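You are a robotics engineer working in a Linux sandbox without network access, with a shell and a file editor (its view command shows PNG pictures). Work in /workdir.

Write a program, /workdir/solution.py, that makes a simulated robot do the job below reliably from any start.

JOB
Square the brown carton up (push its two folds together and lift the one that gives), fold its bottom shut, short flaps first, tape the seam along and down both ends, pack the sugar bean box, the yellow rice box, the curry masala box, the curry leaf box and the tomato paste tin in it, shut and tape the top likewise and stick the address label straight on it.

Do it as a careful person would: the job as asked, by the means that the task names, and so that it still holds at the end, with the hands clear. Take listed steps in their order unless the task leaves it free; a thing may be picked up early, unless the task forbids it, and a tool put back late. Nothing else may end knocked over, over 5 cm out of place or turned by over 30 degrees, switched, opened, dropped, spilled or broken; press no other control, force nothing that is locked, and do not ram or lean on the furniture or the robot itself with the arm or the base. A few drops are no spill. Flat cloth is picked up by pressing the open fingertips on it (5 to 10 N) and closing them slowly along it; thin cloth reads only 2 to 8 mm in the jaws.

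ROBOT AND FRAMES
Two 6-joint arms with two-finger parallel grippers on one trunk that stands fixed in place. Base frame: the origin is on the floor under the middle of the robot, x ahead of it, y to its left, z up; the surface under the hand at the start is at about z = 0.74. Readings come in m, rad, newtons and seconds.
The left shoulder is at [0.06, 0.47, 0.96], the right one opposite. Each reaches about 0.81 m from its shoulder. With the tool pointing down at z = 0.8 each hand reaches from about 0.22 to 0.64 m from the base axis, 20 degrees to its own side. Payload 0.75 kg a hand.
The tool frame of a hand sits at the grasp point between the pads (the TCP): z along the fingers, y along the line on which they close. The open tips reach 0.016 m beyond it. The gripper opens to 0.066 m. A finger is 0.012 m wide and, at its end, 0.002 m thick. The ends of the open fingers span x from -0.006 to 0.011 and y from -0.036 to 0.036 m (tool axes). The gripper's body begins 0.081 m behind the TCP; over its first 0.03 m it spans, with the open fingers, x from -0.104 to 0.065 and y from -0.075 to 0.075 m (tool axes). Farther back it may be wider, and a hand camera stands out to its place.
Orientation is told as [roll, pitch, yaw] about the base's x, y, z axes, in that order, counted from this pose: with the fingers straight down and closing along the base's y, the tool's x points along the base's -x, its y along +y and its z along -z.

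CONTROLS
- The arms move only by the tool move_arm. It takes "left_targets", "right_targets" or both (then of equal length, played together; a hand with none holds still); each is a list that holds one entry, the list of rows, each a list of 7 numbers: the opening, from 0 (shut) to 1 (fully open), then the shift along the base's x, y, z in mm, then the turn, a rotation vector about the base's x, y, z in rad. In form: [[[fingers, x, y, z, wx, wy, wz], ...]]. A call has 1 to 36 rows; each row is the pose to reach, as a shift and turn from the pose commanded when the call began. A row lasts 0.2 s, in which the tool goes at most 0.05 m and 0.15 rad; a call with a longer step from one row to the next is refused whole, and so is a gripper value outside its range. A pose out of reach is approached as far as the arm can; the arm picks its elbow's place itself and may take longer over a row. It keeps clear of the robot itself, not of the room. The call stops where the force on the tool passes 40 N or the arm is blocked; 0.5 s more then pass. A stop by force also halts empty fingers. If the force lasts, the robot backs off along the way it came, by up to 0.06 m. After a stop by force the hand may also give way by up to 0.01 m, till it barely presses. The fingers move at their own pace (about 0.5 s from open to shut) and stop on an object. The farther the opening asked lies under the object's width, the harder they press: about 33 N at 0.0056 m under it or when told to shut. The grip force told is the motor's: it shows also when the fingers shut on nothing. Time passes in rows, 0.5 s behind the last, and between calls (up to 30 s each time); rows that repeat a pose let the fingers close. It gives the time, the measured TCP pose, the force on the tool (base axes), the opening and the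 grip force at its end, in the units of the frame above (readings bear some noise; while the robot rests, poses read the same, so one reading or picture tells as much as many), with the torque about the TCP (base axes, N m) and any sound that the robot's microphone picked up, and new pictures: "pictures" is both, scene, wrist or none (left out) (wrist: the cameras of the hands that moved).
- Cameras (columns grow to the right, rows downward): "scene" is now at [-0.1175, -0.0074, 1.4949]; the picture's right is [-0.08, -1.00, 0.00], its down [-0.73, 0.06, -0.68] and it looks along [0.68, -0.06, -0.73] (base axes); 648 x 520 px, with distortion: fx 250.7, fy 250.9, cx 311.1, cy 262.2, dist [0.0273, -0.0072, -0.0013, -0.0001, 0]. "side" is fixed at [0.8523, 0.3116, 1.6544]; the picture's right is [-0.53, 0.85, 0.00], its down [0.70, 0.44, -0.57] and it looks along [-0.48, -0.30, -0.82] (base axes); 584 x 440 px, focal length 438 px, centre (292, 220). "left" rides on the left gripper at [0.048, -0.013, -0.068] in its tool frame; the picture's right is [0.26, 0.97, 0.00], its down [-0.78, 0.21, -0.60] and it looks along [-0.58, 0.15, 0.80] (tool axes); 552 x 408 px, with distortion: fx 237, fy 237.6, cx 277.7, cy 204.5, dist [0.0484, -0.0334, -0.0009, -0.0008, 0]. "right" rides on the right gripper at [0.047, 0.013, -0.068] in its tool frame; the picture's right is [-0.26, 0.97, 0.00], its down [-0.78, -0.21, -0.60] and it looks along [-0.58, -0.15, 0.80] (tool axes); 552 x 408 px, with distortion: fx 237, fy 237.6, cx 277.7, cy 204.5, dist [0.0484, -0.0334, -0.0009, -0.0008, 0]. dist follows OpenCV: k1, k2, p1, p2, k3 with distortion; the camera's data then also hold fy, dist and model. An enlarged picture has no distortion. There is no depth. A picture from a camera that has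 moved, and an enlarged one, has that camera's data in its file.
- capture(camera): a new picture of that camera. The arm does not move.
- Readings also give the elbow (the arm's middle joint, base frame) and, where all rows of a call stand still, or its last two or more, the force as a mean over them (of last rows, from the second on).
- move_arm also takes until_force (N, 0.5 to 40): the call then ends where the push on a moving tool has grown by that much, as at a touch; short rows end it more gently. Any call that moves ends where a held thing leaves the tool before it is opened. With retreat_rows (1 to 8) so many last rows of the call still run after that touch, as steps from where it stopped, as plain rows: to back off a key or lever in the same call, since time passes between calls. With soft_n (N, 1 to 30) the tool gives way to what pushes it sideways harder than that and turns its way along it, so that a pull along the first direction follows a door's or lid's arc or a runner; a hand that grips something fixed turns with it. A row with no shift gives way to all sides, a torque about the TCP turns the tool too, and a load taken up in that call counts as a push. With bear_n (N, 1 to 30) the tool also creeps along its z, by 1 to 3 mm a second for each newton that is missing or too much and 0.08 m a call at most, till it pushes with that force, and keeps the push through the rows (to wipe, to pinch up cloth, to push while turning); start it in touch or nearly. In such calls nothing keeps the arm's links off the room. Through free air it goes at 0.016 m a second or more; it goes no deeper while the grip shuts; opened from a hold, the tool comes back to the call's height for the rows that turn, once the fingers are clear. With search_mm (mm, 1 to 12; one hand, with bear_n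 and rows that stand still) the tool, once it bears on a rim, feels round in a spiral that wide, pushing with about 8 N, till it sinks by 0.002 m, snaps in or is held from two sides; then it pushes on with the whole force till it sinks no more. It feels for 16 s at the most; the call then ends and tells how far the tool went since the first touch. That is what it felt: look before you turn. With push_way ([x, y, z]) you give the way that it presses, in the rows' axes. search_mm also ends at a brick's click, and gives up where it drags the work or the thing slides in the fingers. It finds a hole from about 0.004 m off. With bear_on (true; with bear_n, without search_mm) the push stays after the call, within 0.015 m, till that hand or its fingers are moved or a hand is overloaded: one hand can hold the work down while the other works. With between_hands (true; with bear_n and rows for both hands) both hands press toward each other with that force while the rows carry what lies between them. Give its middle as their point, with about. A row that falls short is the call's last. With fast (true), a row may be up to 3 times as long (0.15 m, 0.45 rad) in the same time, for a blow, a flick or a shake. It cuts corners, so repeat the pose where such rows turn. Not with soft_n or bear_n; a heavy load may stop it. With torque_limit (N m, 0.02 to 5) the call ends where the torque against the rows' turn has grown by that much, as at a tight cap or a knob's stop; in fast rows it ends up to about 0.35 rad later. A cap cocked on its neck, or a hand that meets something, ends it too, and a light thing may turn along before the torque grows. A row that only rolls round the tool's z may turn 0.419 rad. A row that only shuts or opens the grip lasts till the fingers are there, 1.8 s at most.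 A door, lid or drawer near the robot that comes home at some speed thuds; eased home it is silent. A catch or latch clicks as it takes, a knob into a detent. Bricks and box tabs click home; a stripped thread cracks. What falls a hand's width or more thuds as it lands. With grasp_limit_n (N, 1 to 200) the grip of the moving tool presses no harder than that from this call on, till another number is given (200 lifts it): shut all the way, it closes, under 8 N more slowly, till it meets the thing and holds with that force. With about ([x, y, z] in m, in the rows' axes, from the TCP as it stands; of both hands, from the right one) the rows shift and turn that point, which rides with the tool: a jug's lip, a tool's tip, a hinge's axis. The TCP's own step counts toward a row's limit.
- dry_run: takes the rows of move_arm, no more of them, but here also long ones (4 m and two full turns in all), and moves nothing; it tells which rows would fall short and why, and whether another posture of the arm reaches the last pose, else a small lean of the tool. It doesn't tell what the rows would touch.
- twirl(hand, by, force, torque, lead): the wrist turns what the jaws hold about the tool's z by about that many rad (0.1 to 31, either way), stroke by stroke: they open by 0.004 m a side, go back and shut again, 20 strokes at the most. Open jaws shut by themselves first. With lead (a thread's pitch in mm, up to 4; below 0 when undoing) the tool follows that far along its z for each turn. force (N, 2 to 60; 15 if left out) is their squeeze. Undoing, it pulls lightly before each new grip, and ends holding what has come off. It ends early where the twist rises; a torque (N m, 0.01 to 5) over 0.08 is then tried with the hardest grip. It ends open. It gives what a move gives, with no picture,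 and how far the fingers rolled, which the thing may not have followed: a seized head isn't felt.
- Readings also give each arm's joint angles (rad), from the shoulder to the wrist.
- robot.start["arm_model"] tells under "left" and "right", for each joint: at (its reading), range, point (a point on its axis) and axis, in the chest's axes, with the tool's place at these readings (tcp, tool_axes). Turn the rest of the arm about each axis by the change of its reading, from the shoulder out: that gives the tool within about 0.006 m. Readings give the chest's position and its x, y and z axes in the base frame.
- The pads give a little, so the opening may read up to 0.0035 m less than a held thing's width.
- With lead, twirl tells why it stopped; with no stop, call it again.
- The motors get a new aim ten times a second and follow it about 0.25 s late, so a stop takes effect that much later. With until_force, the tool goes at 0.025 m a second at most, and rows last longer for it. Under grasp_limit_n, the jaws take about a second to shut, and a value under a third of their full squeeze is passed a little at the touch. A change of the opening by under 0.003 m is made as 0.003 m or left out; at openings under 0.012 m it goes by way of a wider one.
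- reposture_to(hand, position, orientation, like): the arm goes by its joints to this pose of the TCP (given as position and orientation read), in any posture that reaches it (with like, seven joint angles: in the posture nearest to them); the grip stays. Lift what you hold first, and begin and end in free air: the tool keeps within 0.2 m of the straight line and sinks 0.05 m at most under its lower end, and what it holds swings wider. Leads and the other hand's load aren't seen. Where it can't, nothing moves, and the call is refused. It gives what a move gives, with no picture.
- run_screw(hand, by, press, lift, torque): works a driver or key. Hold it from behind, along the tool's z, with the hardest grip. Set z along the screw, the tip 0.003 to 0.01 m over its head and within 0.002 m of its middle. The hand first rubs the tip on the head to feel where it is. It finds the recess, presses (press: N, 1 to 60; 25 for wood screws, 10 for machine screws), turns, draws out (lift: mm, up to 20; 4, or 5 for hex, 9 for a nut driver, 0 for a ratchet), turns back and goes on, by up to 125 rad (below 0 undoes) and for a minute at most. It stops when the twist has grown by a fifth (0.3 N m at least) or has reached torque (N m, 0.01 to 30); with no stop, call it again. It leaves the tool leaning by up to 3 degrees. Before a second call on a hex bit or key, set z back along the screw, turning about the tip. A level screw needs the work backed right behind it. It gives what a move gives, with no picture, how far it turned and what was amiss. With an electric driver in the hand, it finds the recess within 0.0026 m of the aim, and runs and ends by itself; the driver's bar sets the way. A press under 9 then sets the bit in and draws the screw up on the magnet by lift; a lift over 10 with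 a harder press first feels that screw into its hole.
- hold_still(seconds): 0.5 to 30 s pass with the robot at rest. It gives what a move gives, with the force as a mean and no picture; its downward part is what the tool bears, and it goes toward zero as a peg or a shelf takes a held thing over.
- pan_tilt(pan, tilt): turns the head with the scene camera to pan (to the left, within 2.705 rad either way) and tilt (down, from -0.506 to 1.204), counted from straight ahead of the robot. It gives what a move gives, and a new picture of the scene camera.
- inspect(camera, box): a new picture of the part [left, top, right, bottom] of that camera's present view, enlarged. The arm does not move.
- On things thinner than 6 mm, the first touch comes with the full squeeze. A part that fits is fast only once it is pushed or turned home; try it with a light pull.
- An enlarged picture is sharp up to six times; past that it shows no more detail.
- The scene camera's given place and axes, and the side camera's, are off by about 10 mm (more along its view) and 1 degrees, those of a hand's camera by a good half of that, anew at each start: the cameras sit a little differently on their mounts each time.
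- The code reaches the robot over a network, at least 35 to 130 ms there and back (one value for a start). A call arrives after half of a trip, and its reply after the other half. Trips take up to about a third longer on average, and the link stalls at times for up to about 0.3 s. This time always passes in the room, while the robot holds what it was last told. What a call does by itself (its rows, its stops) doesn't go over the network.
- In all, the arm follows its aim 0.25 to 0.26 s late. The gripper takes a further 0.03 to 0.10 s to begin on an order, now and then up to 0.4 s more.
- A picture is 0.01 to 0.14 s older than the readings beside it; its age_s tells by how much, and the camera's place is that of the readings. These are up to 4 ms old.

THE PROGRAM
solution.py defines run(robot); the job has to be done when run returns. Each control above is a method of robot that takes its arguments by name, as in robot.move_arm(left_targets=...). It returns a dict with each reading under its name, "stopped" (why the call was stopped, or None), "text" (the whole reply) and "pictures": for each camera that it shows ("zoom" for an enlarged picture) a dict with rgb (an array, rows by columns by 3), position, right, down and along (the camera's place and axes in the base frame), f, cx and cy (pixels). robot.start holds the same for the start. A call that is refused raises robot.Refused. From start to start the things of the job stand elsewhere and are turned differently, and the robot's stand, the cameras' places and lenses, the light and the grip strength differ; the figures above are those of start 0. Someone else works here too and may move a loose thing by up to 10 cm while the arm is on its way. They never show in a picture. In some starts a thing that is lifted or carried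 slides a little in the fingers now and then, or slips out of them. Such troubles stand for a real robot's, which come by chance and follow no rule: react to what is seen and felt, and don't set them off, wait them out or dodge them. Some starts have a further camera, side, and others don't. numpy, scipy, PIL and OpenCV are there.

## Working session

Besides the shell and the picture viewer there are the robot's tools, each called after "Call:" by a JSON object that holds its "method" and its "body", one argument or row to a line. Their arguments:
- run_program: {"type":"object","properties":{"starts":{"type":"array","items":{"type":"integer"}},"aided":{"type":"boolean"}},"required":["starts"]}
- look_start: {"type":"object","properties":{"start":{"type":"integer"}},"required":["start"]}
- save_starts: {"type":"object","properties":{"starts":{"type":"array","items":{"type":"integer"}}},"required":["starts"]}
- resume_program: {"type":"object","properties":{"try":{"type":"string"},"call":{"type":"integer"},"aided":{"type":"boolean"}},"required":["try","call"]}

Start 0 reads:
t: 0.0
left_position: [0.3485, 0.2323, 1.0675]
left_orientation: [0.009, 0.009, -0.002]
left_contact_force: [0.4, 0.0, -0.8]
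left_torque: [0.01, -0.02, 0.0]
left_gripper_width: 0.066
left_grip_force: 0.1
left_joint angles: [0.689, 0.056, 0.0, 1.477, 0.0, 1.62, 0.688]
left_elbow: [0.1191, 0.4208, 1.256]
right_position: [0.3432, -0.0874, 1.0255]
right_orientation: [-0.012, 0.009, 0.002]
right_contact_force: [-0.4, 0.3, -0.4]
right_torque: [0.04, -0.01, 0.0]
right_gripper_width: 0.066
right_grip_force: 0.1
right_joint angles: [0.934, 0.431, 0.0, 1.08, 0.002, 1.646, 0.932]
right_elbow: [0.1669, -0.3259, 1.2083]
chest position: [-0.0001, -0.0002, 0.96]
chest axes: [[1.0, -0.0002, 0.0], [0.0002, 1.0, 0.0], [0.0, 0.0, 1.0]]
head pan, tilt: [-0.082, 0.824]
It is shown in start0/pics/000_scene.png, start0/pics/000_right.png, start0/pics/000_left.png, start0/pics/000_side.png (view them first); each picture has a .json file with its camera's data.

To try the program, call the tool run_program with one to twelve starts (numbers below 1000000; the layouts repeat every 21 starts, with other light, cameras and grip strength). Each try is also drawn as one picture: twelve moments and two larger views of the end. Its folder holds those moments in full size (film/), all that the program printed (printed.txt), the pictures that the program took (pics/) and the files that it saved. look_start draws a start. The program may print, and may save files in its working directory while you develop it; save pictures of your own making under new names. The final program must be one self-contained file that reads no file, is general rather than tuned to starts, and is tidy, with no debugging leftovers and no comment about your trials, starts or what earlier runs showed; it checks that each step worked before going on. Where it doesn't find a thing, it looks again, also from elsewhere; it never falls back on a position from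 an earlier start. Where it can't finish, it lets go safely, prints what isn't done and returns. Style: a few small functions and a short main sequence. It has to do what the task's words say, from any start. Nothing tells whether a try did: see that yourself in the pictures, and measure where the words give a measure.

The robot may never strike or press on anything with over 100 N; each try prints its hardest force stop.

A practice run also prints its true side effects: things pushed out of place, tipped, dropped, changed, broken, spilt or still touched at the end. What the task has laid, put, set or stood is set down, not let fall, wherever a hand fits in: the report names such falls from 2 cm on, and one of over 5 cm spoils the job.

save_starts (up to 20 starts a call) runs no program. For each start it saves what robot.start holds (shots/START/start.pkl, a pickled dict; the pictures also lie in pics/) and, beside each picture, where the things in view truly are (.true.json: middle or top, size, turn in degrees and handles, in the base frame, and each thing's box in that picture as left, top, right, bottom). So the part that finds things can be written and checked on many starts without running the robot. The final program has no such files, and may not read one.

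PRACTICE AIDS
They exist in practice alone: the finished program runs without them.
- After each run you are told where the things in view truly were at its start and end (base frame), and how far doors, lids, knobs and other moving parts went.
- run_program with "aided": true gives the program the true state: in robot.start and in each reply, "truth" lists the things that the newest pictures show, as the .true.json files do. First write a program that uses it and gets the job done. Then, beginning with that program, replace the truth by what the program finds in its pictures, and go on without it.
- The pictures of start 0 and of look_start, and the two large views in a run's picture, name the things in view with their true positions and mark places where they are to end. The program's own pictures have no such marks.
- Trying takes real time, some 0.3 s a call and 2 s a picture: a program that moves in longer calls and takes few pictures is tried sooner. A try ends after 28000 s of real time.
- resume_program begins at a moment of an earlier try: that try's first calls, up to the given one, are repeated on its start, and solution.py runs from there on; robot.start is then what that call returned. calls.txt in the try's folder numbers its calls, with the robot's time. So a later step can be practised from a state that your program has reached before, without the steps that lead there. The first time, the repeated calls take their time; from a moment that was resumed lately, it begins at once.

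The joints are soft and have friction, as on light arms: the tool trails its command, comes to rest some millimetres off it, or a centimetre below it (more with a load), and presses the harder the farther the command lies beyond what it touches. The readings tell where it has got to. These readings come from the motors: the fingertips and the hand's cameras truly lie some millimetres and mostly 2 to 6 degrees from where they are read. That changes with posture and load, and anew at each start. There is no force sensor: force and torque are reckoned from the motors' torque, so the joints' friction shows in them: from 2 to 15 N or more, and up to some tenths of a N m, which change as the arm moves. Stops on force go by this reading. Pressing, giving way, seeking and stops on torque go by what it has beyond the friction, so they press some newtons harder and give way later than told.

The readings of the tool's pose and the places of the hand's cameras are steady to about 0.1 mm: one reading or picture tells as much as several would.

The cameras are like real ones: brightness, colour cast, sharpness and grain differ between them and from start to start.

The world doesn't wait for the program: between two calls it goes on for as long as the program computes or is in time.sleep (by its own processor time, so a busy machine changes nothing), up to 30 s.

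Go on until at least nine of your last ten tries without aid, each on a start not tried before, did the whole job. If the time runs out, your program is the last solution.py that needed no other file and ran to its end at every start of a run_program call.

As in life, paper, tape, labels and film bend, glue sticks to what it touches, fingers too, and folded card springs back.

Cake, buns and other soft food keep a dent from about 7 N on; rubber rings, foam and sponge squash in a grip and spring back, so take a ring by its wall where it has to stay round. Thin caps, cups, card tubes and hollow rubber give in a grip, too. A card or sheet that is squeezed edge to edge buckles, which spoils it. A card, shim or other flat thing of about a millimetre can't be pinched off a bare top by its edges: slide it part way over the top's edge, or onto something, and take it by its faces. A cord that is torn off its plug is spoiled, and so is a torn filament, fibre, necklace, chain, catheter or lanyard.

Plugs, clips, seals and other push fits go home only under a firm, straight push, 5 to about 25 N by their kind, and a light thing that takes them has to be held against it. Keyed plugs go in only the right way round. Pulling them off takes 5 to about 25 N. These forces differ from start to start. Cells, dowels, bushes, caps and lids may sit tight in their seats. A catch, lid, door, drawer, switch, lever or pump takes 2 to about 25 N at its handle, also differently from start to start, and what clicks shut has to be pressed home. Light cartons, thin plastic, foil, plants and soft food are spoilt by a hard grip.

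```bash
cd /workdir && ls -laR . | head -100 && nproc && free -g && python3 -c "import sys, numpy, scipy, cv2, PIL; print(sys.version, numpy.__version__, scipy.__version__, cv2.__version__, PIL.__version__)"
```

```text
.:
total 16
drwxr-xr-x  4 agent agent 4096 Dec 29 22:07 .
drwxr-xr-x 22 root  root  4096 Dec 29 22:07 ..
drwxr-xr-x  2 agent agent 4096 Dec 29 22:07 pics
drwxr-xr-x  3 agent agent 4096 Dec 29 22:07 start0

./pics:
total 8
drwxr-xr-x 2 agent agent 4096 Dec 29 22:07 .
drwxr-xr-x 4 agent agent 4096 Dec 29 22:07 ..

./start0:
total 12
drwxr-xr-x 3 agent agent 4096 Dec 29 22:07 .
drwxr-xr-x 4 agent agent 4096 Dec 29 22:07 ..
drwxr-xr-x 2 agent agent 4096 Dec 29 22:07 pics

./start0/pics:
total 1472
drwxr-xr-x 2 agent agent   4096 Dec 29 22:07 .
drwxr-xr-x 3 agent agent   4096 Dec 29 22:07 ..
-rw-r--r-- 1 agent agent    276 Jan  1  1970 000_left.json
-rw-r--r-- 1 agent agent 331694 Jan  1  1970 000_left.png
-rw-r--r-- 1 agent agent    279 Jan  1  1970 000_right.json
-rw-r--r-- 1 agent agent 316307 Jan  1  1970 000_right.png
-rw-r--r-- 1 agent agent    279 Jan  1  1970 000_scene.json
-rw-r--r-- 1 agent agent 401868 Jan  1  1970 000_scene.png
-rw-r--r-- 1 agent agent    198 Jan  1  1970 000_side.json
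-rw-r--r-- 1 agent agent 422798 Jan  1  1970 000_side.png
2
               total        used        free      shared  buff/cache   available
Mem:               3           0           3           0           0           3
Swap:              0           0           0
3.13.15 (main, Aug  5 2026, 12:25:43) [GCC 15.3.0] 2.3.5 1.16.1 4.12.0 12.3.0
```

View /workdir/start0/pics/000_scene.png

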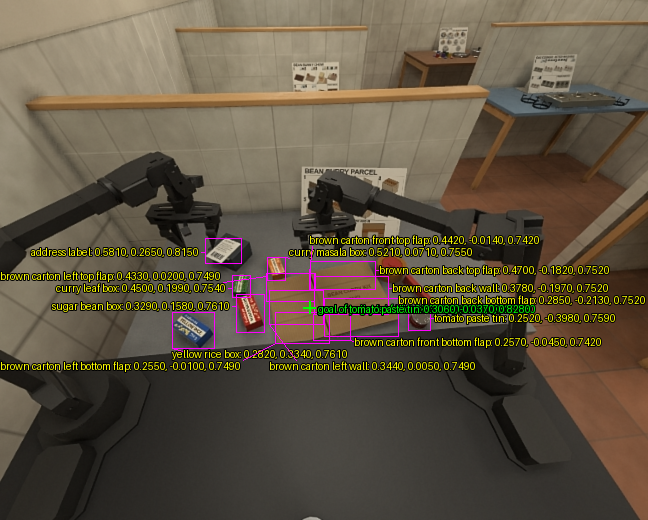

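View /workdir/start0/pics/000_side.png

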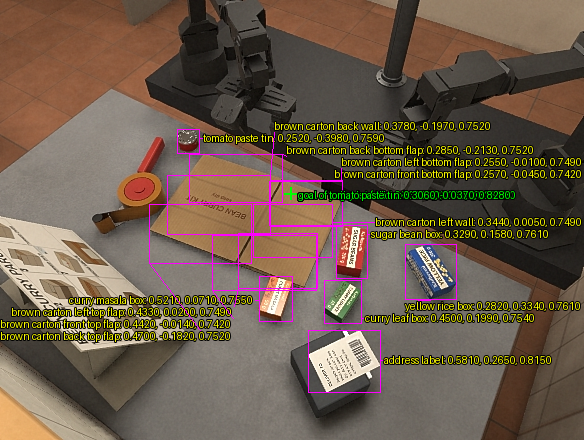

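View /workdir/start0/pics/000_left.png

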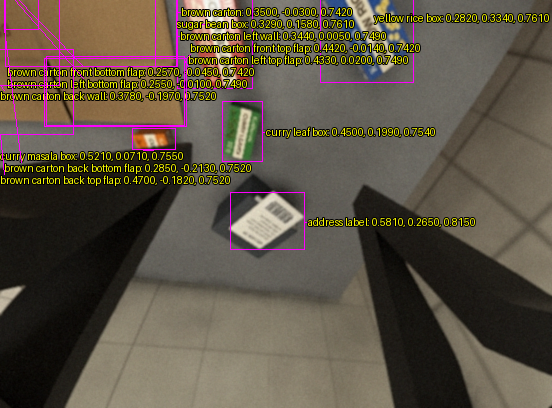

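View /workdir/start0/pics/000_right.png

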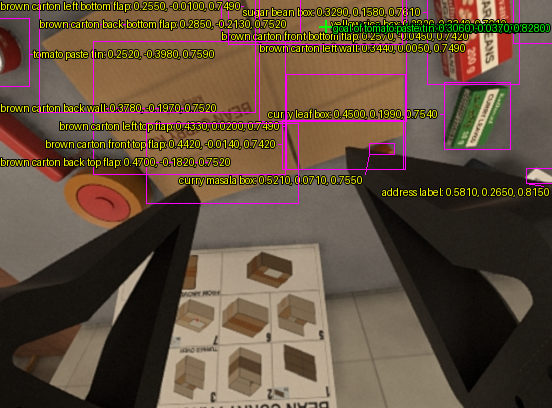

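Call:
{"method": "save_starts", "body": {
  "starts": [0,1,2,3,4,5,6,7,8,9,10,11,12,13,14,15,16,17,18,19]
}}

```text
shots/0: start.pkl, pics/000_scene.true.json, pics/000_right.true.json, pics/000_left.true.json, pics/000_side.true.json
shots/1: start.pkl, pics/000_scene.true.json, pics/000_right.true.json, pics/000_left.true.json, pics/000_side.true.json
shots/2: start.pkl, pics/000_scene.true.json, pics/000_right.true.json, pics/000_left.true.json, pics/000_side.true.json
shots/3: start.pkl, pics/000_scene.true.json, pics/000_right.true.json, pics/000_left.true.json, pics/000_side.true.json
shots/4: start.pkl, pics/000_scene.true.json, pics/000_right.true.json, pics/000_left.true.json, pics/000_side.true.json
shots/5: start.pkl, pics/000_scene.true.json, pics/000_right.true.json, pics/000_left.true.json, pics/000_side.true.json
shots/6: start.pkl, pics/000_scene.true.json, pics/000_right.true.json, pics/000_left.true.json, pics/000_side.true.json
shots/7: start.pkl, pics/000_scene.true.json, pics/000_right.true.json, pics/000_left.true.json, pics/000_side.true.json
shots/8: start.pkl, pics/000_scene.true.json, pics/000_right.true.json, pics/000_left.true.json, pics/000_side.true.json
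shots/9: start.pkl, pics/000_scene.true.json, pics/000_right.true.json, pics/000_left.true.json, pics/000_side.true.json
shots/10: start.pkl, pics/000_scene.true.json, pics/000_right.true.json, pics/000_left.true.json, pics/000_side.true.json
shots/11: start.pkl, pics/000_scene.true.json, pics/000_right.true.json, pics/000_left.true.json, pics/000_side.true.json
shots/12: start.pkl, pics/000_scene.true.json, pics/000_right.true.json, pics/000_left.true.json, pics/000_side.true.json
shots/13: start.pkl, pics/000_scene.true.json, pics/000_right.true.json, pics/000_left.true.json, pics/000_side.true.json
shots/14: start.pkl, pics/000_scene.true.json, pics/000_right.true.json, pics/000_left.true.json, pics/000_side.true.json
shots/15: start.pkl, pics/000_scene.true.json, pics/000_right.true.json, pics/000_left.true.json, pics/000_side.true.json
shots/16: start.pkl, pics/000_scene.true.json, pics/000_right.true.json, pics/000_left.true.json, pics/000_side.true.json
shots/17: start.pkl, pics/000_scene.true.json, pics/000_right.true.json, pics/000_left.true.json, pics/000_side.true.json
shots/18: start.pkl, pics/000_scene.true.json, pics/000_right.true.json, pics/000_left.true.json, pics/000_side.true.json
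shots/19: start.pkl, pics/000_scene.true.json, pics/000_right.true.json, pics/000_left.true.json, pics/000_side.true.json
```

```bash
cd /workdir && cat start0/pics/*.json; pip list 2>/dev/null | head -50
```

```text
{"position": [0.3018, 0.219, 1.137], "right": [-0.2538, 0.9672, 0.0094], "down": [0.7809, 0.1991, 0.5921], "along": [0.5708, 0.1577, -0.8058], "f": 237.0, "cx": 277.7, "cy": 204.5, "fy": 237.6, "dist": [0.0484, -0.0334, -0.0009, -0.0008, 0], "model": "radial", "age_s": 0.031}{"position": [0.297, -0.0741, 1.0935], "right": [0.2548, 0.9669, -0.0149], "down": [0.7815, -0.1969, 0.592], "along": [0.5694, -0.1625, -0.8058], "f": 237.0, "cx": 277.7, "cy": 204.5, "fy": 237.6, "dist": [0.0484, -0.0334, -0.0009, -0.0008, 0], "model": "radial", "age_s": 0.032}{"position": [-0.1175, -0.0074, 1.4949], "right": [-0.083, -0.9966, 0.0], "down": [-0.7315, 0.0609, -0.6791], "along": [0.6768, -0.0563, -0.734], "f": 250.7, "cx": 311.1, "cy": 262.2, "fy": 250.9, "dist": [0.0273, -0.0072, -0.0013, -0.0001, 0], "model": "radial", "age_s": 0.026}{"position": [0.8523, 0.3116, 1.6544], "right": [-0.5329, 0.8462, 0.0], "down": [0.6953, 0.4378, -0.5699], "along": [-0.4823, -0.3037, -0.8217], "f": 438.0, "cx": 292.0, "cy": 220.0, "age_s": 0.104}
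```

```bash
cd /workdir && ls shots/0 shots/0/pics; for f in shots/0/pics/*.true.json; do echo $f; cat $f; echo; done; python3 -c "
import pickle
s=pickle.load(open('shots/0/start.pkl','rb'))
for k,v in s.items():
    if k=='pictures':
        for c,p in v.items(): print(c,{a:(b if a!='rgb' else b.shape) for a,b in p.items()})
    else: print(k,repr(v))
"
```

```text
shots/0:
pics
start.pkl

shots/0/pics:
000_left.json
000_left.png
000_left.true.json
000_right.json
000_right.png
000_right.true.json
000_scene.json
000_scene.png
000_scene.true.json
000_side.json
000_side.png
000_side.true.json
shots/0/pics/000_left.true.json
{"time_s": 0.0, "things": [{"name": "brown carton", "centre": [0.35, -0.03, 0.742], "size": [0.24, 0.101, 0.004], "yaw": -81.0, "tilt": 0, "foot_top_z": [0.74, 0.743], "box": [155, -37, 177, 66]}, {"name": "sugar bean box", "centre": [0.329, 0.158, 0.761], "size": [0.11, 0.056, 0.042], "yaw": 20.0, "tilt": 0, "foot_top_z": [0.74, 0.782], "box": [177, -34, 252, 88]}, {"name": "brown carton inside", "top": [0.306, -0.037, 0.828], "size": [0.228, 0.158], "yaw": -81.0}, {"name": "yellow rice box", "centre": [0.282, 0.334, 0.761], "size": [0.11, 0.056, 0.042], "yaw": -127.0, "tilt": 0, "foot_top_z": [0.74, 0.782], "box": [320, -46, 413, 82]}, {"name": "curry masala box", "centre": [0.521, 0.071, 0.755], "size": [0.085, 0.05, 0.03], "yaw": 15.0, "tilt": 0, "foot_top_z": [0.74, 0.77], "box": [132, 128, 175, 149]}, {"name": "curry leaf box", "centre": [0.45, 0.199, 0.754], "size": [0.08, 0.046, 0.028], "yaw": -3.0, "tilt": 0, "foot_top_z": [0.74, 0.768], "box": [222, 101, 262, 161]}, {"name": "tomato paste tin", "centre": [0.252, -0.398, 0.759], "size": [0.054, 0.054, 0.038], "yaw": -117.0, "tilt": 0, "foot_top_z": [0.74, 0.778]}, {"name": "address label", "centre":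 [0.581, 0.265, 0.815], "size": [0.076, 0.114, 0.0], "yaw": -123.0, "tilt": 0, "foot_top_z": [0.814, 0.816], "box": [230, 192, 304, 249]}, {"name": "brown carton left wall", "centre": [0.344, 0.005, 0.749], "moves": "turns", "axis": [-0.99, -0.16, 0.0], "pivot": [0.358, -0.079, 0.75], "now": 2.0, "shut_open": [90.0, 0.0], "box": [5, -45, 176, 66]}, {"name": "brown carton front bottom flap", "centre": [0.257, -0.045, 0.742], "handles": [[0.217, -0.012, 0.742]], "moves": "turns", "axis": [-0.16, 0.99, 0.0], "pivot": [0.3, -0.038, 0.742], "now": 0.0, "shut_open": [90.0, 0.0], "box": [7, -83, 160, -12]}, {"name": "brown carton left bottom flap", "centre": [0.255, -0.01, 0.749], "handles": [[0.225, -0.042, 0.75]], "moves": "turns", "axis": [0.16, -0.99, 0.03], "pivot": [0.298, -0.003, 0.749], "now": 0.0, "shut_open": [90.0, 0.0], "box": [7, -83, 159, -9]}, {"name": "brown carton back wall", "centre": [0.378, -0.197, 0.752], "moves": "turns", "axis": [-0.99, -0.16, 0.0], "pivot": [0.397, -0.316, 0.75], "now": 178.0, "shut_open": [90.0, 0.0], "box": [-50, -44, 59, 85]}, {"name": "brown carton left top flap", "centre": [0.433, 0.02, 0.749], "handles": [[0.467, 0.025, 0.749]], "moves": "turns", "axis": [-0.16, 0.99, -0.03], "pivot": [0.39, 0.013, 0.749], "now": 0.0, "shut_open": [90.0, 0.0], "box": [46, 56, 184, 125]}, {"name": "brown carton front top flap", "centre": [0.442, -0.014, 0.742], "handles": [[0.477, -0.009, 0.742]], "moves": "turns", "axis": [0.16, -0.99, 0.0], "pivot": [0.4, -0.021, 0.742], "now": 0.0, "shut_open": [90.0, 0.0], "box": [44, 58, 186, 126]}, {"name": "brown carton back bottom flap", "centre": [0.285, -0.213, 0.752], "handles": [[0.257, -0.257, 0.752]], "moves": "turns", "axis": [0.16, -0.99, 0.0], "pivot": [0.328, -0.206, 0.752], "now": 0.0, "shut_open":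 [90.0, 0.0], "box": [4, -48, 38, 29]}, {"name": "brown carton back top flap", "centre": [0.47, -0.182, 0.752], "handles": [[0.504, -0.176, 0.752]], "moves": "turns", "axis": [-0.16, 0.99, 0.0], "pivot": [0.428, -0.189, 0.752], "now": 0.0, "shut_open": [90.0, 0.0], "box": [-64, 49, 73, 134]}]}
shots/0/pics/000_right.true.json
{"time_s": 0.0, "things": [{"name": "brown carton", "centre": [0.35, -0.03, 0.742], "size": [0.24, 0.101, 0.004], "yaw": -81.0, "tilt": 0, "foot_top_z": [0.74, 0.743]}, {"name": "sugar bean box", "centre": [0.329, 0.158, 0.761], "size": [0.11, 0.056, 0.042], "yaw": 20.0, "tilt": 0, "foot_top_z": [0.74, 0.782], "box": [427, -60, 519, 84]}, {"name": "brown carton inside", "top": [0.306, -0.037, 0.828], "size": [0.228, 0.158], "yaw": -81.0}, {"name": "yellow rice box", "centre": [0.282, 0.334, 0.761], "size": [0.11, 0.056, 0.042], "yaw": -127.0, "tilt": 0, "foot_top_z": [0.74, 0.782], "box": [513, -27, 571, 43]}, {"name": "curry masala box", "centre": [0.521, 0.071, 0.755], "size": [0.085, 0.05, 0.03], "yaw": 15.0, "tilt": 0, "foot_top_z": [0.74, 0.77], "box": [369, 143, 394, 154]}, {"name": "curry leaf box", "centre": [0.45, 0.199, 0.754], "size": [0.08, 0.046, 0.028], "yaw": -3.0, "tilt": 0, "foot_top_z": [0.74, 0.768], "box": [444, 82, 510, 149]}, {"name": "tomato paste tin", "centre": [0.252, -0.398, 0.759], "size": [0.054, 0.054, 0.038], "yaw": -117.0, "tilt": 0, "foot_top_z": [0.74, 0.778], "box": [-43, 18, 29, 86]}, {"name": "address label", "centre": [0.581, 0.265, 0.815], "size": [0.076, 0.114, 0.0], "yaw": -123.0, "tilt": 0, "foot_top_z": [0.814, 0.816], "box": [526, 168, 560, 183]}, {"name": "brown carton left wall", "centre": [0.344, 0.005, 0.749], "moves": "turns", "axis": [-0.99, -0.16, 0.0], "pivot": [0.358, -0.079, 0.75], "now": 2.0, "shut_open":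 [90.0, 0.0], "box": [259, -20, 406, 121]}, {"name": "brown carton front bottom flap", "centre": [0.257, -0.045, 0.742], "handles": [[0.217, -0.012, 0.742]], "moves": "turns", "axis": [-0.16, 0.99, 0.0], "pivot": [0.3, -0.038, 0.742], "now": 0.0, "shut_open": [90.0, 0.0], "box": [221, -88, 300, 41]}, {"name": "brown carton left bottom flap", "centre": [0.255, -0.01, 0.749], "handles": [[0.225, -0.042, 0.75]], "moves": "turns", "axis": [0.16, -0.99, 0.03], "pivot": [0.298, -0.003, 0.749], "now": 0.0, "shut_open": [90.0, 0.0], "box": [228, -87, 402, 44]}, {"name": "brown carton back wall", "centre": [0.378, -0.197, 0.752], "moves": "turns", "axis": [-0.99, -0.16, 0.0], "pivot": [0.397, -0.316, 0.75], "now": 178.0, "shut_open": [90.0, 0.0], "box": [93, 41, 285, 174]}, {"name": "brown carton left top flap", "centre": [0.433, 0.02, 0.749], "handles": [[0.467, 0.025, 0.749]], "moves": "turns", "axis": [-0.16, 0.99, -0.03], "pivot": [0.39, 0.013, 0.749], "now": 0.0, "shut_open": [90.0, 0.0], "box": [286, 74, 405, 169]}, {"name": "brown carton front top flap", "centre": [0.442, -0.014, 0.742], "handles": [[0.477, -0.009, 0.742]], "moves": "turns", "axis": [0.16, -0.99, 0.0], "pivot": [0.4, -0.021, 0.742], "now": 0.0, "shut_open": [90.0, 0.0], "box": [282, 120, 403, 169]}, {"name": "brown carton back bottom flap", "centre": [0.285, -0.213, 0.752], "handles": [[0.257, -0.257, 0.752]], "moves": "turns", "axis": [0.16, -0.99, 0.0], "pivot": [0.328, -0.206, 0.752], "now": 0.0, "shut_open": [90.0, 0.0], "box": [39, -56, 255, 112]}, {"name": "brown carton back top flap", "centre": [0.47, -0.182, 0.752], "handles": [[0.504, -0.176, 0.752]], "moves": "turns", "axis": [-0.16, 0.99, 0.0], "pivot": [0.428, -0.189, 0.752], "now": 0.0, "shut_open": [90.0, 0.0], "box": [146, 123, 298, 203]}]}
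shots/0/pics/000_scene.true.json
{"time_s": 0.0, "things": [{"name": "brown carton", "centre": [0.35, -0.03, 0.742], "size": [0.24, 0.101, 0.004], "yaw": -81.0, "tilt": 0, "foot_top_z": [0.74, 0.743]}, {"name": "sugar bean box", "centre": [0.329, 0.158, 0.761], "size": [0.11, 0.056, 0.042], "yaw": 20.0, "tilt": 0, "foot_top_z": [0.74, 0.782], "box": [236, 294, 264, 332]}, {"name": "brown carton inside", "top": [0.306, -0.037, 0.828], "size": [0.228, 0.158], "yaw": -81.0}, {"name": "yellow rice box", "centre": [0.282, 0.334, 0.761], "size": [0.11, 0.056, 0.042], "yaw": -127.0, "tilt": 0, "foot_top_z": [0.74, 0.782], "box": [172, 312, 214, 348]}, {"name": "curry masala box", "centre": [0.521, 0.071, 0.755], "size": [0.085, 0.05, 0.03], "yaw": 15.0, "tilt": 0, "foot_top_z": [0.74, 0.77], "box": [267, 257, 285, 280]}, {"name": "curry leaf box", "centre": [0.45, 0.199, 0.754], "size": [0.08, 0.046, 0.028], "yaw": -3.0, "tilt": 0, "foot_top_z": [0.74, 0.768], "box": [232, 275, 250, 297]}, {"name": "tomato paste tin", "centre": [0.252, -0.398, 0.759], "size": [0.054, 0.054, 0.038], "yaw": -117.0, "tilt": 0, "foot_top_z": [0.74, 0.778], "box": [408, 309, 430, 330]}, {"name": "address label", "centre": [0.581, 0.265, 0.815], "size": [0.076, 0.114, 0.0], "yaw": -123.0, "tilt": 0, "foot_top_z": [0.814, 0.816], "box": [205, 238, 241, 263]}, {"name": "brown carton left wall", "centre": [0.344, 0.005, 0.749], "moves": "turns", "axis": [-0.99, -0.16, 0.0], "pivot": [0.358, -0.079, 0.75], "now": 2.0, "shut_open": [90.0, 0.0], "box": [269, 290, 323, 324]}, {"name": "brown carton front bottom flap", "centre": [0.257, -0.045, 0.742], "handles": [[0.217, -0.012, 0.742]], "moves": "turns", "axis": [-0.16, 0.99, 0.0], "pivot": [0.3, -0.038, 0.742], "now": 0.0, "shut_open": [90.0, 0.0], "box":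 [313, 314, 350, 340]}, {"name": "brown carton left bottom flap", "centre": [0.255, -0.01, 0.749], "handles": [[0.225, -0.042, 0.75]], "moves": "turns", "axis": [0.16, -0.99, 0.03], "pivot": [0.298, -0.003, 0.749], "now": 0.0, "shut_open": [90.0, 0.0], "box": [275, 312, 329, 343]}, {"name": "brown carton back wall", "centre": [0.378, -0.197, 0.752], "moves": "turns", "axis": [-0.99, -0.16, 0.0], "pivot": [0.397, -0.316, 0.75], "now": 178.0, "shut_open": [90.0, 0.0], "box": [314, 276, 388, 314]}, {"name": "brown carton left top flap", "centre": [0.433, 0.02, 0.749], "handles": [[0.467, 0.025, 0.749]], "moves": "turns", "axis": [-0.16, 0.99, -0.03], "pivot": [0.39, 0.013, 0.749], "now": 0.0, "shut_open": [90.0, 0.0], "box": [266, 273, 314, 301]}, {"name": "brown carton front top flap", "centre": [0.442, -0.014, 0.742], "handles": [[0.477, -0.009, 0.742]], "moves": "turns", "axis": [0.16, -0.99, 0.0], "pivot": [0.4, -0.021, 0.742], "now": 0.0, "shut_open": [90.0, 0.0], "box": [309, 273, 315, 290]}, {"name": "brown carton back bottom flap", "centre": [0.285, -0.213, 0.752], "handles": [[0.257, -0.257, 0.752]], "moves": "turns", "axis": [0.16, -0.99, 0.0], "pivot": [0.328, -0.206, 0.752], "now": 0.0, "shut_open": [90.0, 0.0], "box": [324, 298, 398, 336]}, {"name": "brown carton back top flap", "centre": [0.47, -0.182, 0.752], "handles": [[0.504, -0.176, 0.752]], "moves": "turns", "axis": [-0.16, 0.99, 0.0], "pivot": [0.428, -0.189, 0.752], "now": 0.0, "shut_open": [90.0, 0.0], "box": [310, 261, 375, 289]}]}
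shots/0/pics/000_side.true.json
{"time_s": 0.0, "things": [{"name": "brown carton", "centre": [0.35, -0.03, 0.742], "size": [0.24, 0.101, 0.004], "yaw": -81.0, "tilt": 0, "foot_top_z": [0.74, 0.743]}, {"name": "sugar bean box", "centre": [0.329, 0.158, 0.761], "size": [0.11, 0.056, 0.042], "yaw": 20.0, "tilt": 0, "foot_top_z": [0.74, 0.782], "box": [336, 225, 367, 278]}, {"name": "brown carton inside", "top": [0.306, -0.037, 0.828], "size": [0.228, 0.158], "yaw": -81.0}, {"name": "yellow rice box", "centre": [0.282, 0.334, 0.761], "size": [0.11, 0.056, 0.042], "yaw": -127.0, "tilt": 0, "foot_top_z": [0.74, 0.782], "box": [405, 244, 456, 299]}, {"name": "curry masala box", "centre": [0.521, 0.071, 0.755], "size": [0.085, 0.05, 0.03], "yaw": 15.0, "tilt": 0, "foot_top_z": [0.74, 0.77], "box": [259, 276, 292, 321]}, {"name": "curry leaf box", "centre": [0.45, 0.199, 0.754], "size": [0.08, 0.046, 0.028], "yaw": -3.0, "tilt": 0, "foot_top_z": [0.74, 0.768], "box": [324, 280, 361, 323]}, {"name": "tomato paste tin", "centre": [0.252, -0.398, 0.759], "size": [0.054, 0.054, 0.038], "yaw": -117.0, "tilt": 0, "foot_top_z": [0.74, 0.778], "box": [177, 129, 199, 153]}, {"name": "address label", "centre": [0.581, 0.265, 0.815], "size": [0.076, 0.114, 0.0], "yaw": -123.0, "tilt": 0, "foot_top_z": [0.814, 0.816], "box": [308, 330, 380, 392]}, {"name": "brown carton left wall", "centre": [0.344, 0.005, 0.749], "moves": "turns", "axis": [-0.99, -0.16, 0.0], "pivot": [0.358, -0.079, 0.75], "now": 2.0, "shut_open": [90.0, 0.0], "box": [253, 204, 332, 257]}, {"name": "brown carton front bottom flap", "centre": [0.257, -0.045, 0.742], "handles": [[0.217, -0.012, 0.742]], "moves": "turns", "axis": [-0.16, 0.99, 0.0], "pivot": [0.3, -0.038, 0.742], "now": 0.0, "shut_open": [90.0, 0.0], "box":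 [269, 181, 342, 225]}, {"name": "brown carton left bottom flap", "centre": [0.255, -0.01, 0.749], "handles": [[0.225, -0.042, 0.75]], "moves": "turns", "axis": [0.16, -0.99, 0.03], "pivot": [0.298, -0.003, 0.749], "now": 0.0, "shut_open": [90.0, 0.0], "box": [270, 180, 342, 226]}, {"name": "brown carton back wall", "centre": [0.378, -0.197, 0.752], "moves": "turns", "axis": [-0.99, -0.16, 0.0], "pivot": [0.397, -0.316, 0.75], "now": 178.0, "shut_open": [90.0, 0.0], "box": [167, 175, 270, 234]}, {"name": "brown carton left top flap", "centre": [0.433, 0.02, 0.749], "handles": [[0.467, 0.025, 0.749]], "moves": "turns", "axis": [-0.16, 0.99, -0.03], "pivot": [0.39, 0.013, 0.749], "now": 0.0, "shut_open": [90.0, 0.0], "box": [238, 233, 317, 288]}, {"name": "brown carton front top flap", "centre": [0.442, -0.014, 0.742], "handles": [[0.477, -0.009, 0.742]], "moves": "turns", "axis": [0.16, -0.99, 0.0], "pivot": [0.4, -0.021, 0.742], "now": 0.0, "shut_open": [90.0, 0.0], "box": [212, 235, 316, 290]}, {"name": "brown carton back bottom flap", "centre": [0.285, -0.213, 0.752], "handles": [[0.257, -0.257, 0.752]], "moves": "turns", "axis": [0.16, -0.99, 0.0], "pivot": [0.328, -0.206, 0.752], "now": 0.0, "shut_open": [90.0, 0.0], "box": [189, 154, 282, 202]}, {"name": "brown carton back top flap", "centre": [0.47, -0.182, 0.752], "handles": [[0.504, -0.176, 0.752]], "moves": "turns", "axis": [-0.16, 0.99, 0.0], "pivot": [0.428, -0.189, 0.752], "now": 0.0, "shut_open": [90.0, 0.0], "box": [149, 204, 251, 263]}]}
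stopped None
text 't: 0.0\nleft_position: [0.3485, 0.2323, 1.0675]\nleft_orientation: [0.009, 0.009, -0.002]\nleft_contact_force: [0.4, 0.0, -0.8]\nleft_torque: [0.01, -0.02, 0.0]\nleft_gripper_width: 0.066\nleft_grip_force: 0.1\nleft_joint angles: [0.689, 0.056, 0.0, 1.477, 0.0, 1.62, 0.688]\nleft_elbow: [0.1191, 0.4208, 1.256]\nright_position: [0.3432, -0.0874, 1.0255]\nright_orientation: [-0.012, 0.009, 0.002]\nright_contact_force: [-0.4, 0.3, -0.4]\nright_torque: [0.04, -0.01, 0.0]\nright_gripper_width: 0.066\nright_grip_force: 0.1\nright_joint angles: [0.934, 0.431, 0.0, 1.08, 0.002, 1.646, 0.932]\nright_elbow: [0.1669, -0.3259, 1.2083]\nchest position: [-0.0001, -0.0002, 0.96]\nchest axes: [[1.0, -0.0002, 0.0], [0.0002, 1.0, 0.0], [0.0, 0.0, 1.0]]\nhead pan, tilt: [-0.082, 0.824]'
t 0.0
left_position [0.3485, 0.2323, 1.0675]
left_orientation [0.009, 0.009, -0.002]
left_contact_force [0.4, 0.0, -0.8]
left_torque [0.01, -0.02, 0.0]
left_gripper_width 0.066
left_grip_force 0.1
left_joint angles [0.689, 0.056, 0.0, 1.477, 0.0, 1.62, 0.688]
left_elbow [0.1191, 0.4208, 1.256]
right_position [0.3432, -0.0874, 1.0255]
right_orientation [-0.012, 0.009, 0.002]
right_contact_force [-0.4, 0.3, -0.4]
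right_torque [0.04, -0.01, 0.0]
right_gripper_width 0.066
right_grip_force 0.1
right_joint angles [0.934, 0.431, 0.0, 1.08, 0.002, 1.646, 0.932]
right_elbow [0.1669, -0.3259, 1.2083]
chest position [-0.0001, -0.0002, 0.96]
chest axes [[1.0, -0.0002, 0.0], [0.0002, 1.0, 0.0], [0.0, 0.0, 1.0]]
head pan, tilt [-0.082, 0.824]
scene {'position': array([-0.1175, -0.0074,  1.4949]), 'right': array([-0.083 , -0.9966,  0.    ]), 'down': array([-0.7315,  0.0609, -0.6791]), 'along': array([ 0.6768, -0.0563, -0.734 ]), 'f': 250.7, 'cx': 311.1, 'cy': 262.2, 'fy': 250.9, 'dist': array([ 0.0273, -0.0072, -0.0013, -0.0001,  0.    ]), 'model': 'radial', 'age_s': 0.026, 'rgb': (520, 648, 3)}
right {'position': array([ 0.297 , -0.0741,  1.0935]), 'right': array([ 0.2548,  0.9669, -0.0149]), 'down': array([ 0.7815, -0.1969,  0.592 ]), 'along': array([ 0.5694, -0.1625, -0.8058]), 'f': 237.0, 'cx': 277.7, 'cy': 204.5, 'fy': 237.6, 'dist': array([ 0.0484, -0.0334, -0.0009, -0.0008,  0.    ]), 'model': 'radial', 'age_s': 0.032, 'rgb': (408, 552, 3)}
left {'position': array([0.3018, 0.219 , 1.137 ]), 'right': array([-0.2538,  0.9672,  0.0094]), 'down': array([0.7809, 0.1991, 0.5921]), 'along': array([ 0.5708,  0.1577, -0.8058]), 'f': 237.0, 'cx': 277.7, 'cy': 204.5, 'fy': 237.6, 'dist': array([ 0.0484, -0.0334, -0.0009, -0.0008,  0.    ]), 'model': 'radial', 'age_s': 0.031, 'rgb': (408, 552, 3)}
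side {'position': array([0.8523, 0.3116, 1.6544]), 'right': array([-0.5329,  0.8462,  0.    ]), 'down': array([ 0.6953,  0.4378, -0.5699]), 'along': array([-0.4823, -0.3037, -0.8217]), 'f': 438.0, 'cx': 292.0, 'cy': 220.0, 'age_s': 0.104, 'rgb': (440, 584, 3)}
arm_model {'left': {'at': [0.68993, 0.05655, 0.0, 1.4769, -0.0007, 1.62036, 0.68731], 'range': [[-3.05433, 3.05433], [-1.81514, 1.22173], [0.0, 0.0], [0.03491, 3.10669], [-3.05433, 3.05433], [-1.8326, 2.19911], [-3.05433, 3.05433]], 'point': [[0.06, 0.47, -0.048], [0.06, 0.47, 0.0], [0.06, 0.47, 0.0], [0.1189, 0.4214, 0.2962], [0.2731, 0.2942, 0.3036], [0.3502, 0.2306, 0.3074], [0.3493, 0.2314, 0.2026]], 'axis': [[0.0, 0.0, -1.0], [0.6364, 0.7713, 0.0], [0.0, 0.0, 0.0], [0.6364, 0.7713, 0.0], [-0.7708, 0.636, -0.0374], [0.6364, 0.7713, 0.0007], [0.0089, -0.0083, 0.9999]], 'slides': [False, False, False, False, False, False, False], 'tcp': [0.3485, 0.2322, 0.1076], 'tool_axes': [[-1.0, 0.0016, 0.0081], [0.0017, 1.0, 0.0083], [-0.0081, 0.0083, -0.9999]]}, 'right': {'at': [0.93358, 0.43179, 0.0, 1.07949, 0.00122, 1.64602, 0.93113], 'range': [[-3.05433, 3.05433], [-1.81514, 1.22173], [0.0, 0.0], [0.03491, 3.10669], [-3.05433, 3.05433], [-1.8326, 2.19911], [-3.05433, 3.05433]], 'point': [[0.06, -0.47, -0.0481], [0.06, -0.47, 0.0], [0.06, -0.47, 0.0], [0.1669, -0.3256, 0.2475], [0.2857, -0.1651, 0.2594], [0.3451, -0.0849, 0.2653], [0.344, -0.0862, 0.1606]], 'axis': [[0.0, 0.0, 1.0], [-0.8037, 0.595, 0.0], [0.0, 0.0, 0.0], [-0.8037, 0.595, 0.0], [0.5939, 0.8023, 0.0594], [-0.8038, 0.5949, 0.0011], [-0.0104, -0.0121, -0.9999]], 'slides': [False, False, False, False, False, False, False], 'tcp': [0.3431, -0.0873, 0.0656], 'tool_axes': [[-1.0, -0.0016, 0.0096], [-0.0017, 0.9999, -0.0121], [-0.0096, -0.0121, -0.9999]]}}
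```

```bash
cd /workdir && mkdir -p tmp && python3 -c "
import pickle, numpy as np, cv2
from PIL import Image
ims=[]
for i in range(20):
    s=pickle.load(open(f'shots/{i}/start.pkl','rb'))
    p=s['pictures']
    print(i,list(p.keys()),s['left_position'],s['right_position'],s['chest position'],s['head pan, tilt'],p['scene']['position'],p['scene']['f'],p['scene']['rgb'].shape)
    im=p['scene']['rgb'][130:400,130:520]
    ims.append(cv2.resize(im,(390,270)))
M=np.vstack([np.hstack(ims[i*4:i*4+4]) for i in range(5)])
Image.fromarray(M).save('tmp/m.png')
s=pickle.load(open('shots/0/start.pkl','rb'))
Image.fromarray(cv2.resize(s['pictures']['side']['rgb'],None,fx=2.5,fy=2.5,interpolation=cv2.INTER_CUBIC)).save('tmp/side.png')
"
```

```text
0 ['scene', 'right', 'left', 'side'] [0.3485, 0.2323, 1.0675] [0.3432, -0.0874, 1.0255] [-0.0001, -0.0002, 0.96] [-0.082, 0.824] [-0.1175 -0.0074  1.4949] 250.7 (520, 648, 3)
1 ['scene', 'right', 'left', 'side'] [0.3607, 0.3095, 1.0238] [0.2884, -0.028, 1.0493] [0.0, -0.0001, 0.96] [0.113, 0.84] [-0.1187  0.01    1.4935] 256.6 (520, 648, 3)
2 ['scene', 'right', 'left', 'side'] [0.3782, 0.2624, 1.0299] [0.3484, -0.0598, 0.9754] [-0.0, 0.0, 0.9601] [-0.028, 0.777] [-0.1146 -0.0026  1.4992] 311.5 (520, 648, 3)
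3 ['scene', 'right', 'left', 'side'] [0.3707, 0.4433, 0.9839] [0.3535, -0.0003, 0.9521] [-0.0, -0.0001, 0.96] [0.192, 1.009] [-0.1312  0.0148  1.4794] 259.6 (520, 648, 3)
4 ['scene', 'right', 'left', 'side'] [0.4589, 0.3603, 0.9888] [0.2794, -0.077, 1.0825] [-0.0001, -0.0, 0.9601] [-0.007, 0.922] [-1.2350e-01 -5.0000e-04  1.4864e+00] 320.5 (520, 648, 3)
5 ['scene', 'right', 'left', 'side'] [0.4037, 0.3843, 1.0565] [0.3534, -0.0176, 0.9777] [0.0003, 0.0001, 0.9603] [0.117, 0.852] [-0.1196  0.0103  1.4924] 281.0 (520, 648, 3)
6 ['scene', 'right', 'left', 'side'] [0.3219, 0.1484, 1.0253] [0.3298, -0.1281, 1.0078] [-0.0, 0.0, 0.9601] [0.061, 0.737] [-0.1125  0.0058  1.503 ] 253.3 (520, 648, 3)
7 ['scene', 'right', 'left', 'side'] [0.3508, 0.2766, 1.0361] [0.3537, -0.0074, 0.9528] [-0.0002, 0.0, 0.9599] [0.136, 0.956] [-0.1268  0.0109  1.4835] 265.0 (520, 648, 3)
8 ['scene', 'right', 'left', 'side'] [0.3202, 0.3188, 1.0512] [0.3536, -0.0075, 0.9541] [0.0001, -0.0002, 0.96] [0.134, 0.899] [-0.1228  0.0114  1.4883] 322.7 (520, 648, 3)
9 ['scene', 'right', 'left', 'side'] [0.3641, 0.2887, 1.0596] [0.2844, -0.0555, 1.0323] [0.0, -0.0001, 0.96] [0.141, 0.859] [-0.1203  0.0124  1.4918] 316.3 (520, 648, 3)
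10 ['scene', 'right', 'left', 'side'] [0.3813, 0.275, 1.055] [0.2821, -0.0659, 0.9535] [0.0, -0.0001, 0.9599] [-0.009, 0.993] [-1.2860e-01 -6.0000e-04  1.4807e+00] 260.6 (520, 648, 3)
11 ['scene', 'right', 'left', 'side'] [0.3472, 0.3328, 1.0061] [0.3503, -0.0479, 0.9931] [-0.0, 0.0001, 0.96] [0.066, 0.812] [-0.1167  0.0061  1.496 ] 327.5 (520, 648, 3)
12 ['scene', 'right', 'left', 'side'] [0.4325, 0.3783, 1.0349] [0.2885, -0.0276, 1.0259] [-0.0001, 0.0001, 0.96] [0.056, 0.883] [-0.1212  0.0049  1.4895] 270.7 (520, 648, 3)
13 ['scene', 'right', 'left', 'side'] [0.324, 0.7165, 0.9618] [0.3663, -0.2011, 1.0216] [-0.0001, -0.0001, 0.9602] [-0.164, 0.944] [-0.1262 -0.0134  1.4845] 268.0 (520, 648, 3)
14 ['scene', 'right', 'left', 'side'] [0.3627, 0.45, 1.0006] [0.289, -0.0252, 1.0357] [-0.0, 0.0, 0.9602] [0.183, 0.911] [-0.1242  0.0153  1.4873] 267.5 (520, 648, 3)
15 ['scene', 'right', 'left', 'side'] [0.3226, 0.1468, 1.0434] [0.3443, -0.0784, 0.9828] [-0.0001, -0.0, 0.96] [0.056, 0.763] [-0.1139  0.0052  1.5005] 346.7 (520, 648, 3)
16 ['scene', 'right', 'left', 'side'] [0.3658, 0.3513, 1.0591] [0.3538, -0.0065, 0.9538] [0.0002, -0.0001, 0.9601] [0.309, 0.829] [-0.1218  0.0272  1.4945] 263.0 (520, 648, 3)
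17 ['scene', 'right', 'left', 'side'] [0.3497, 0.4579, 1.0689] [0.2887, 0.0167, 0.9519] [0.0001, 0.0, 0.96] [0.29, 0.897] [-0.1255  0.0243  1.4884] 310.8 (520, 648, 3)
18 ['scene', 'right', 'left', 'side'] [0.4134, 0.386, 1.0849] [0.2891, -0.0217, 1.0399] [0.0002, -0.0002, 0.9601] [0.183, 0.916] [-0.1246  0.0153  1.4869] 261.6 (520, 648, 3)
19 ['scene', 'right', 'left', 'side'] [0.4523, 0.3792, 0.9826] [0.3533, 0.0004, 0.9516] [-0.0001, 0.0001, 0.96] [-0.042, 0.92] [-0.1235 -0.0035  1.4865] 272.8 (520, 648, 3)
```

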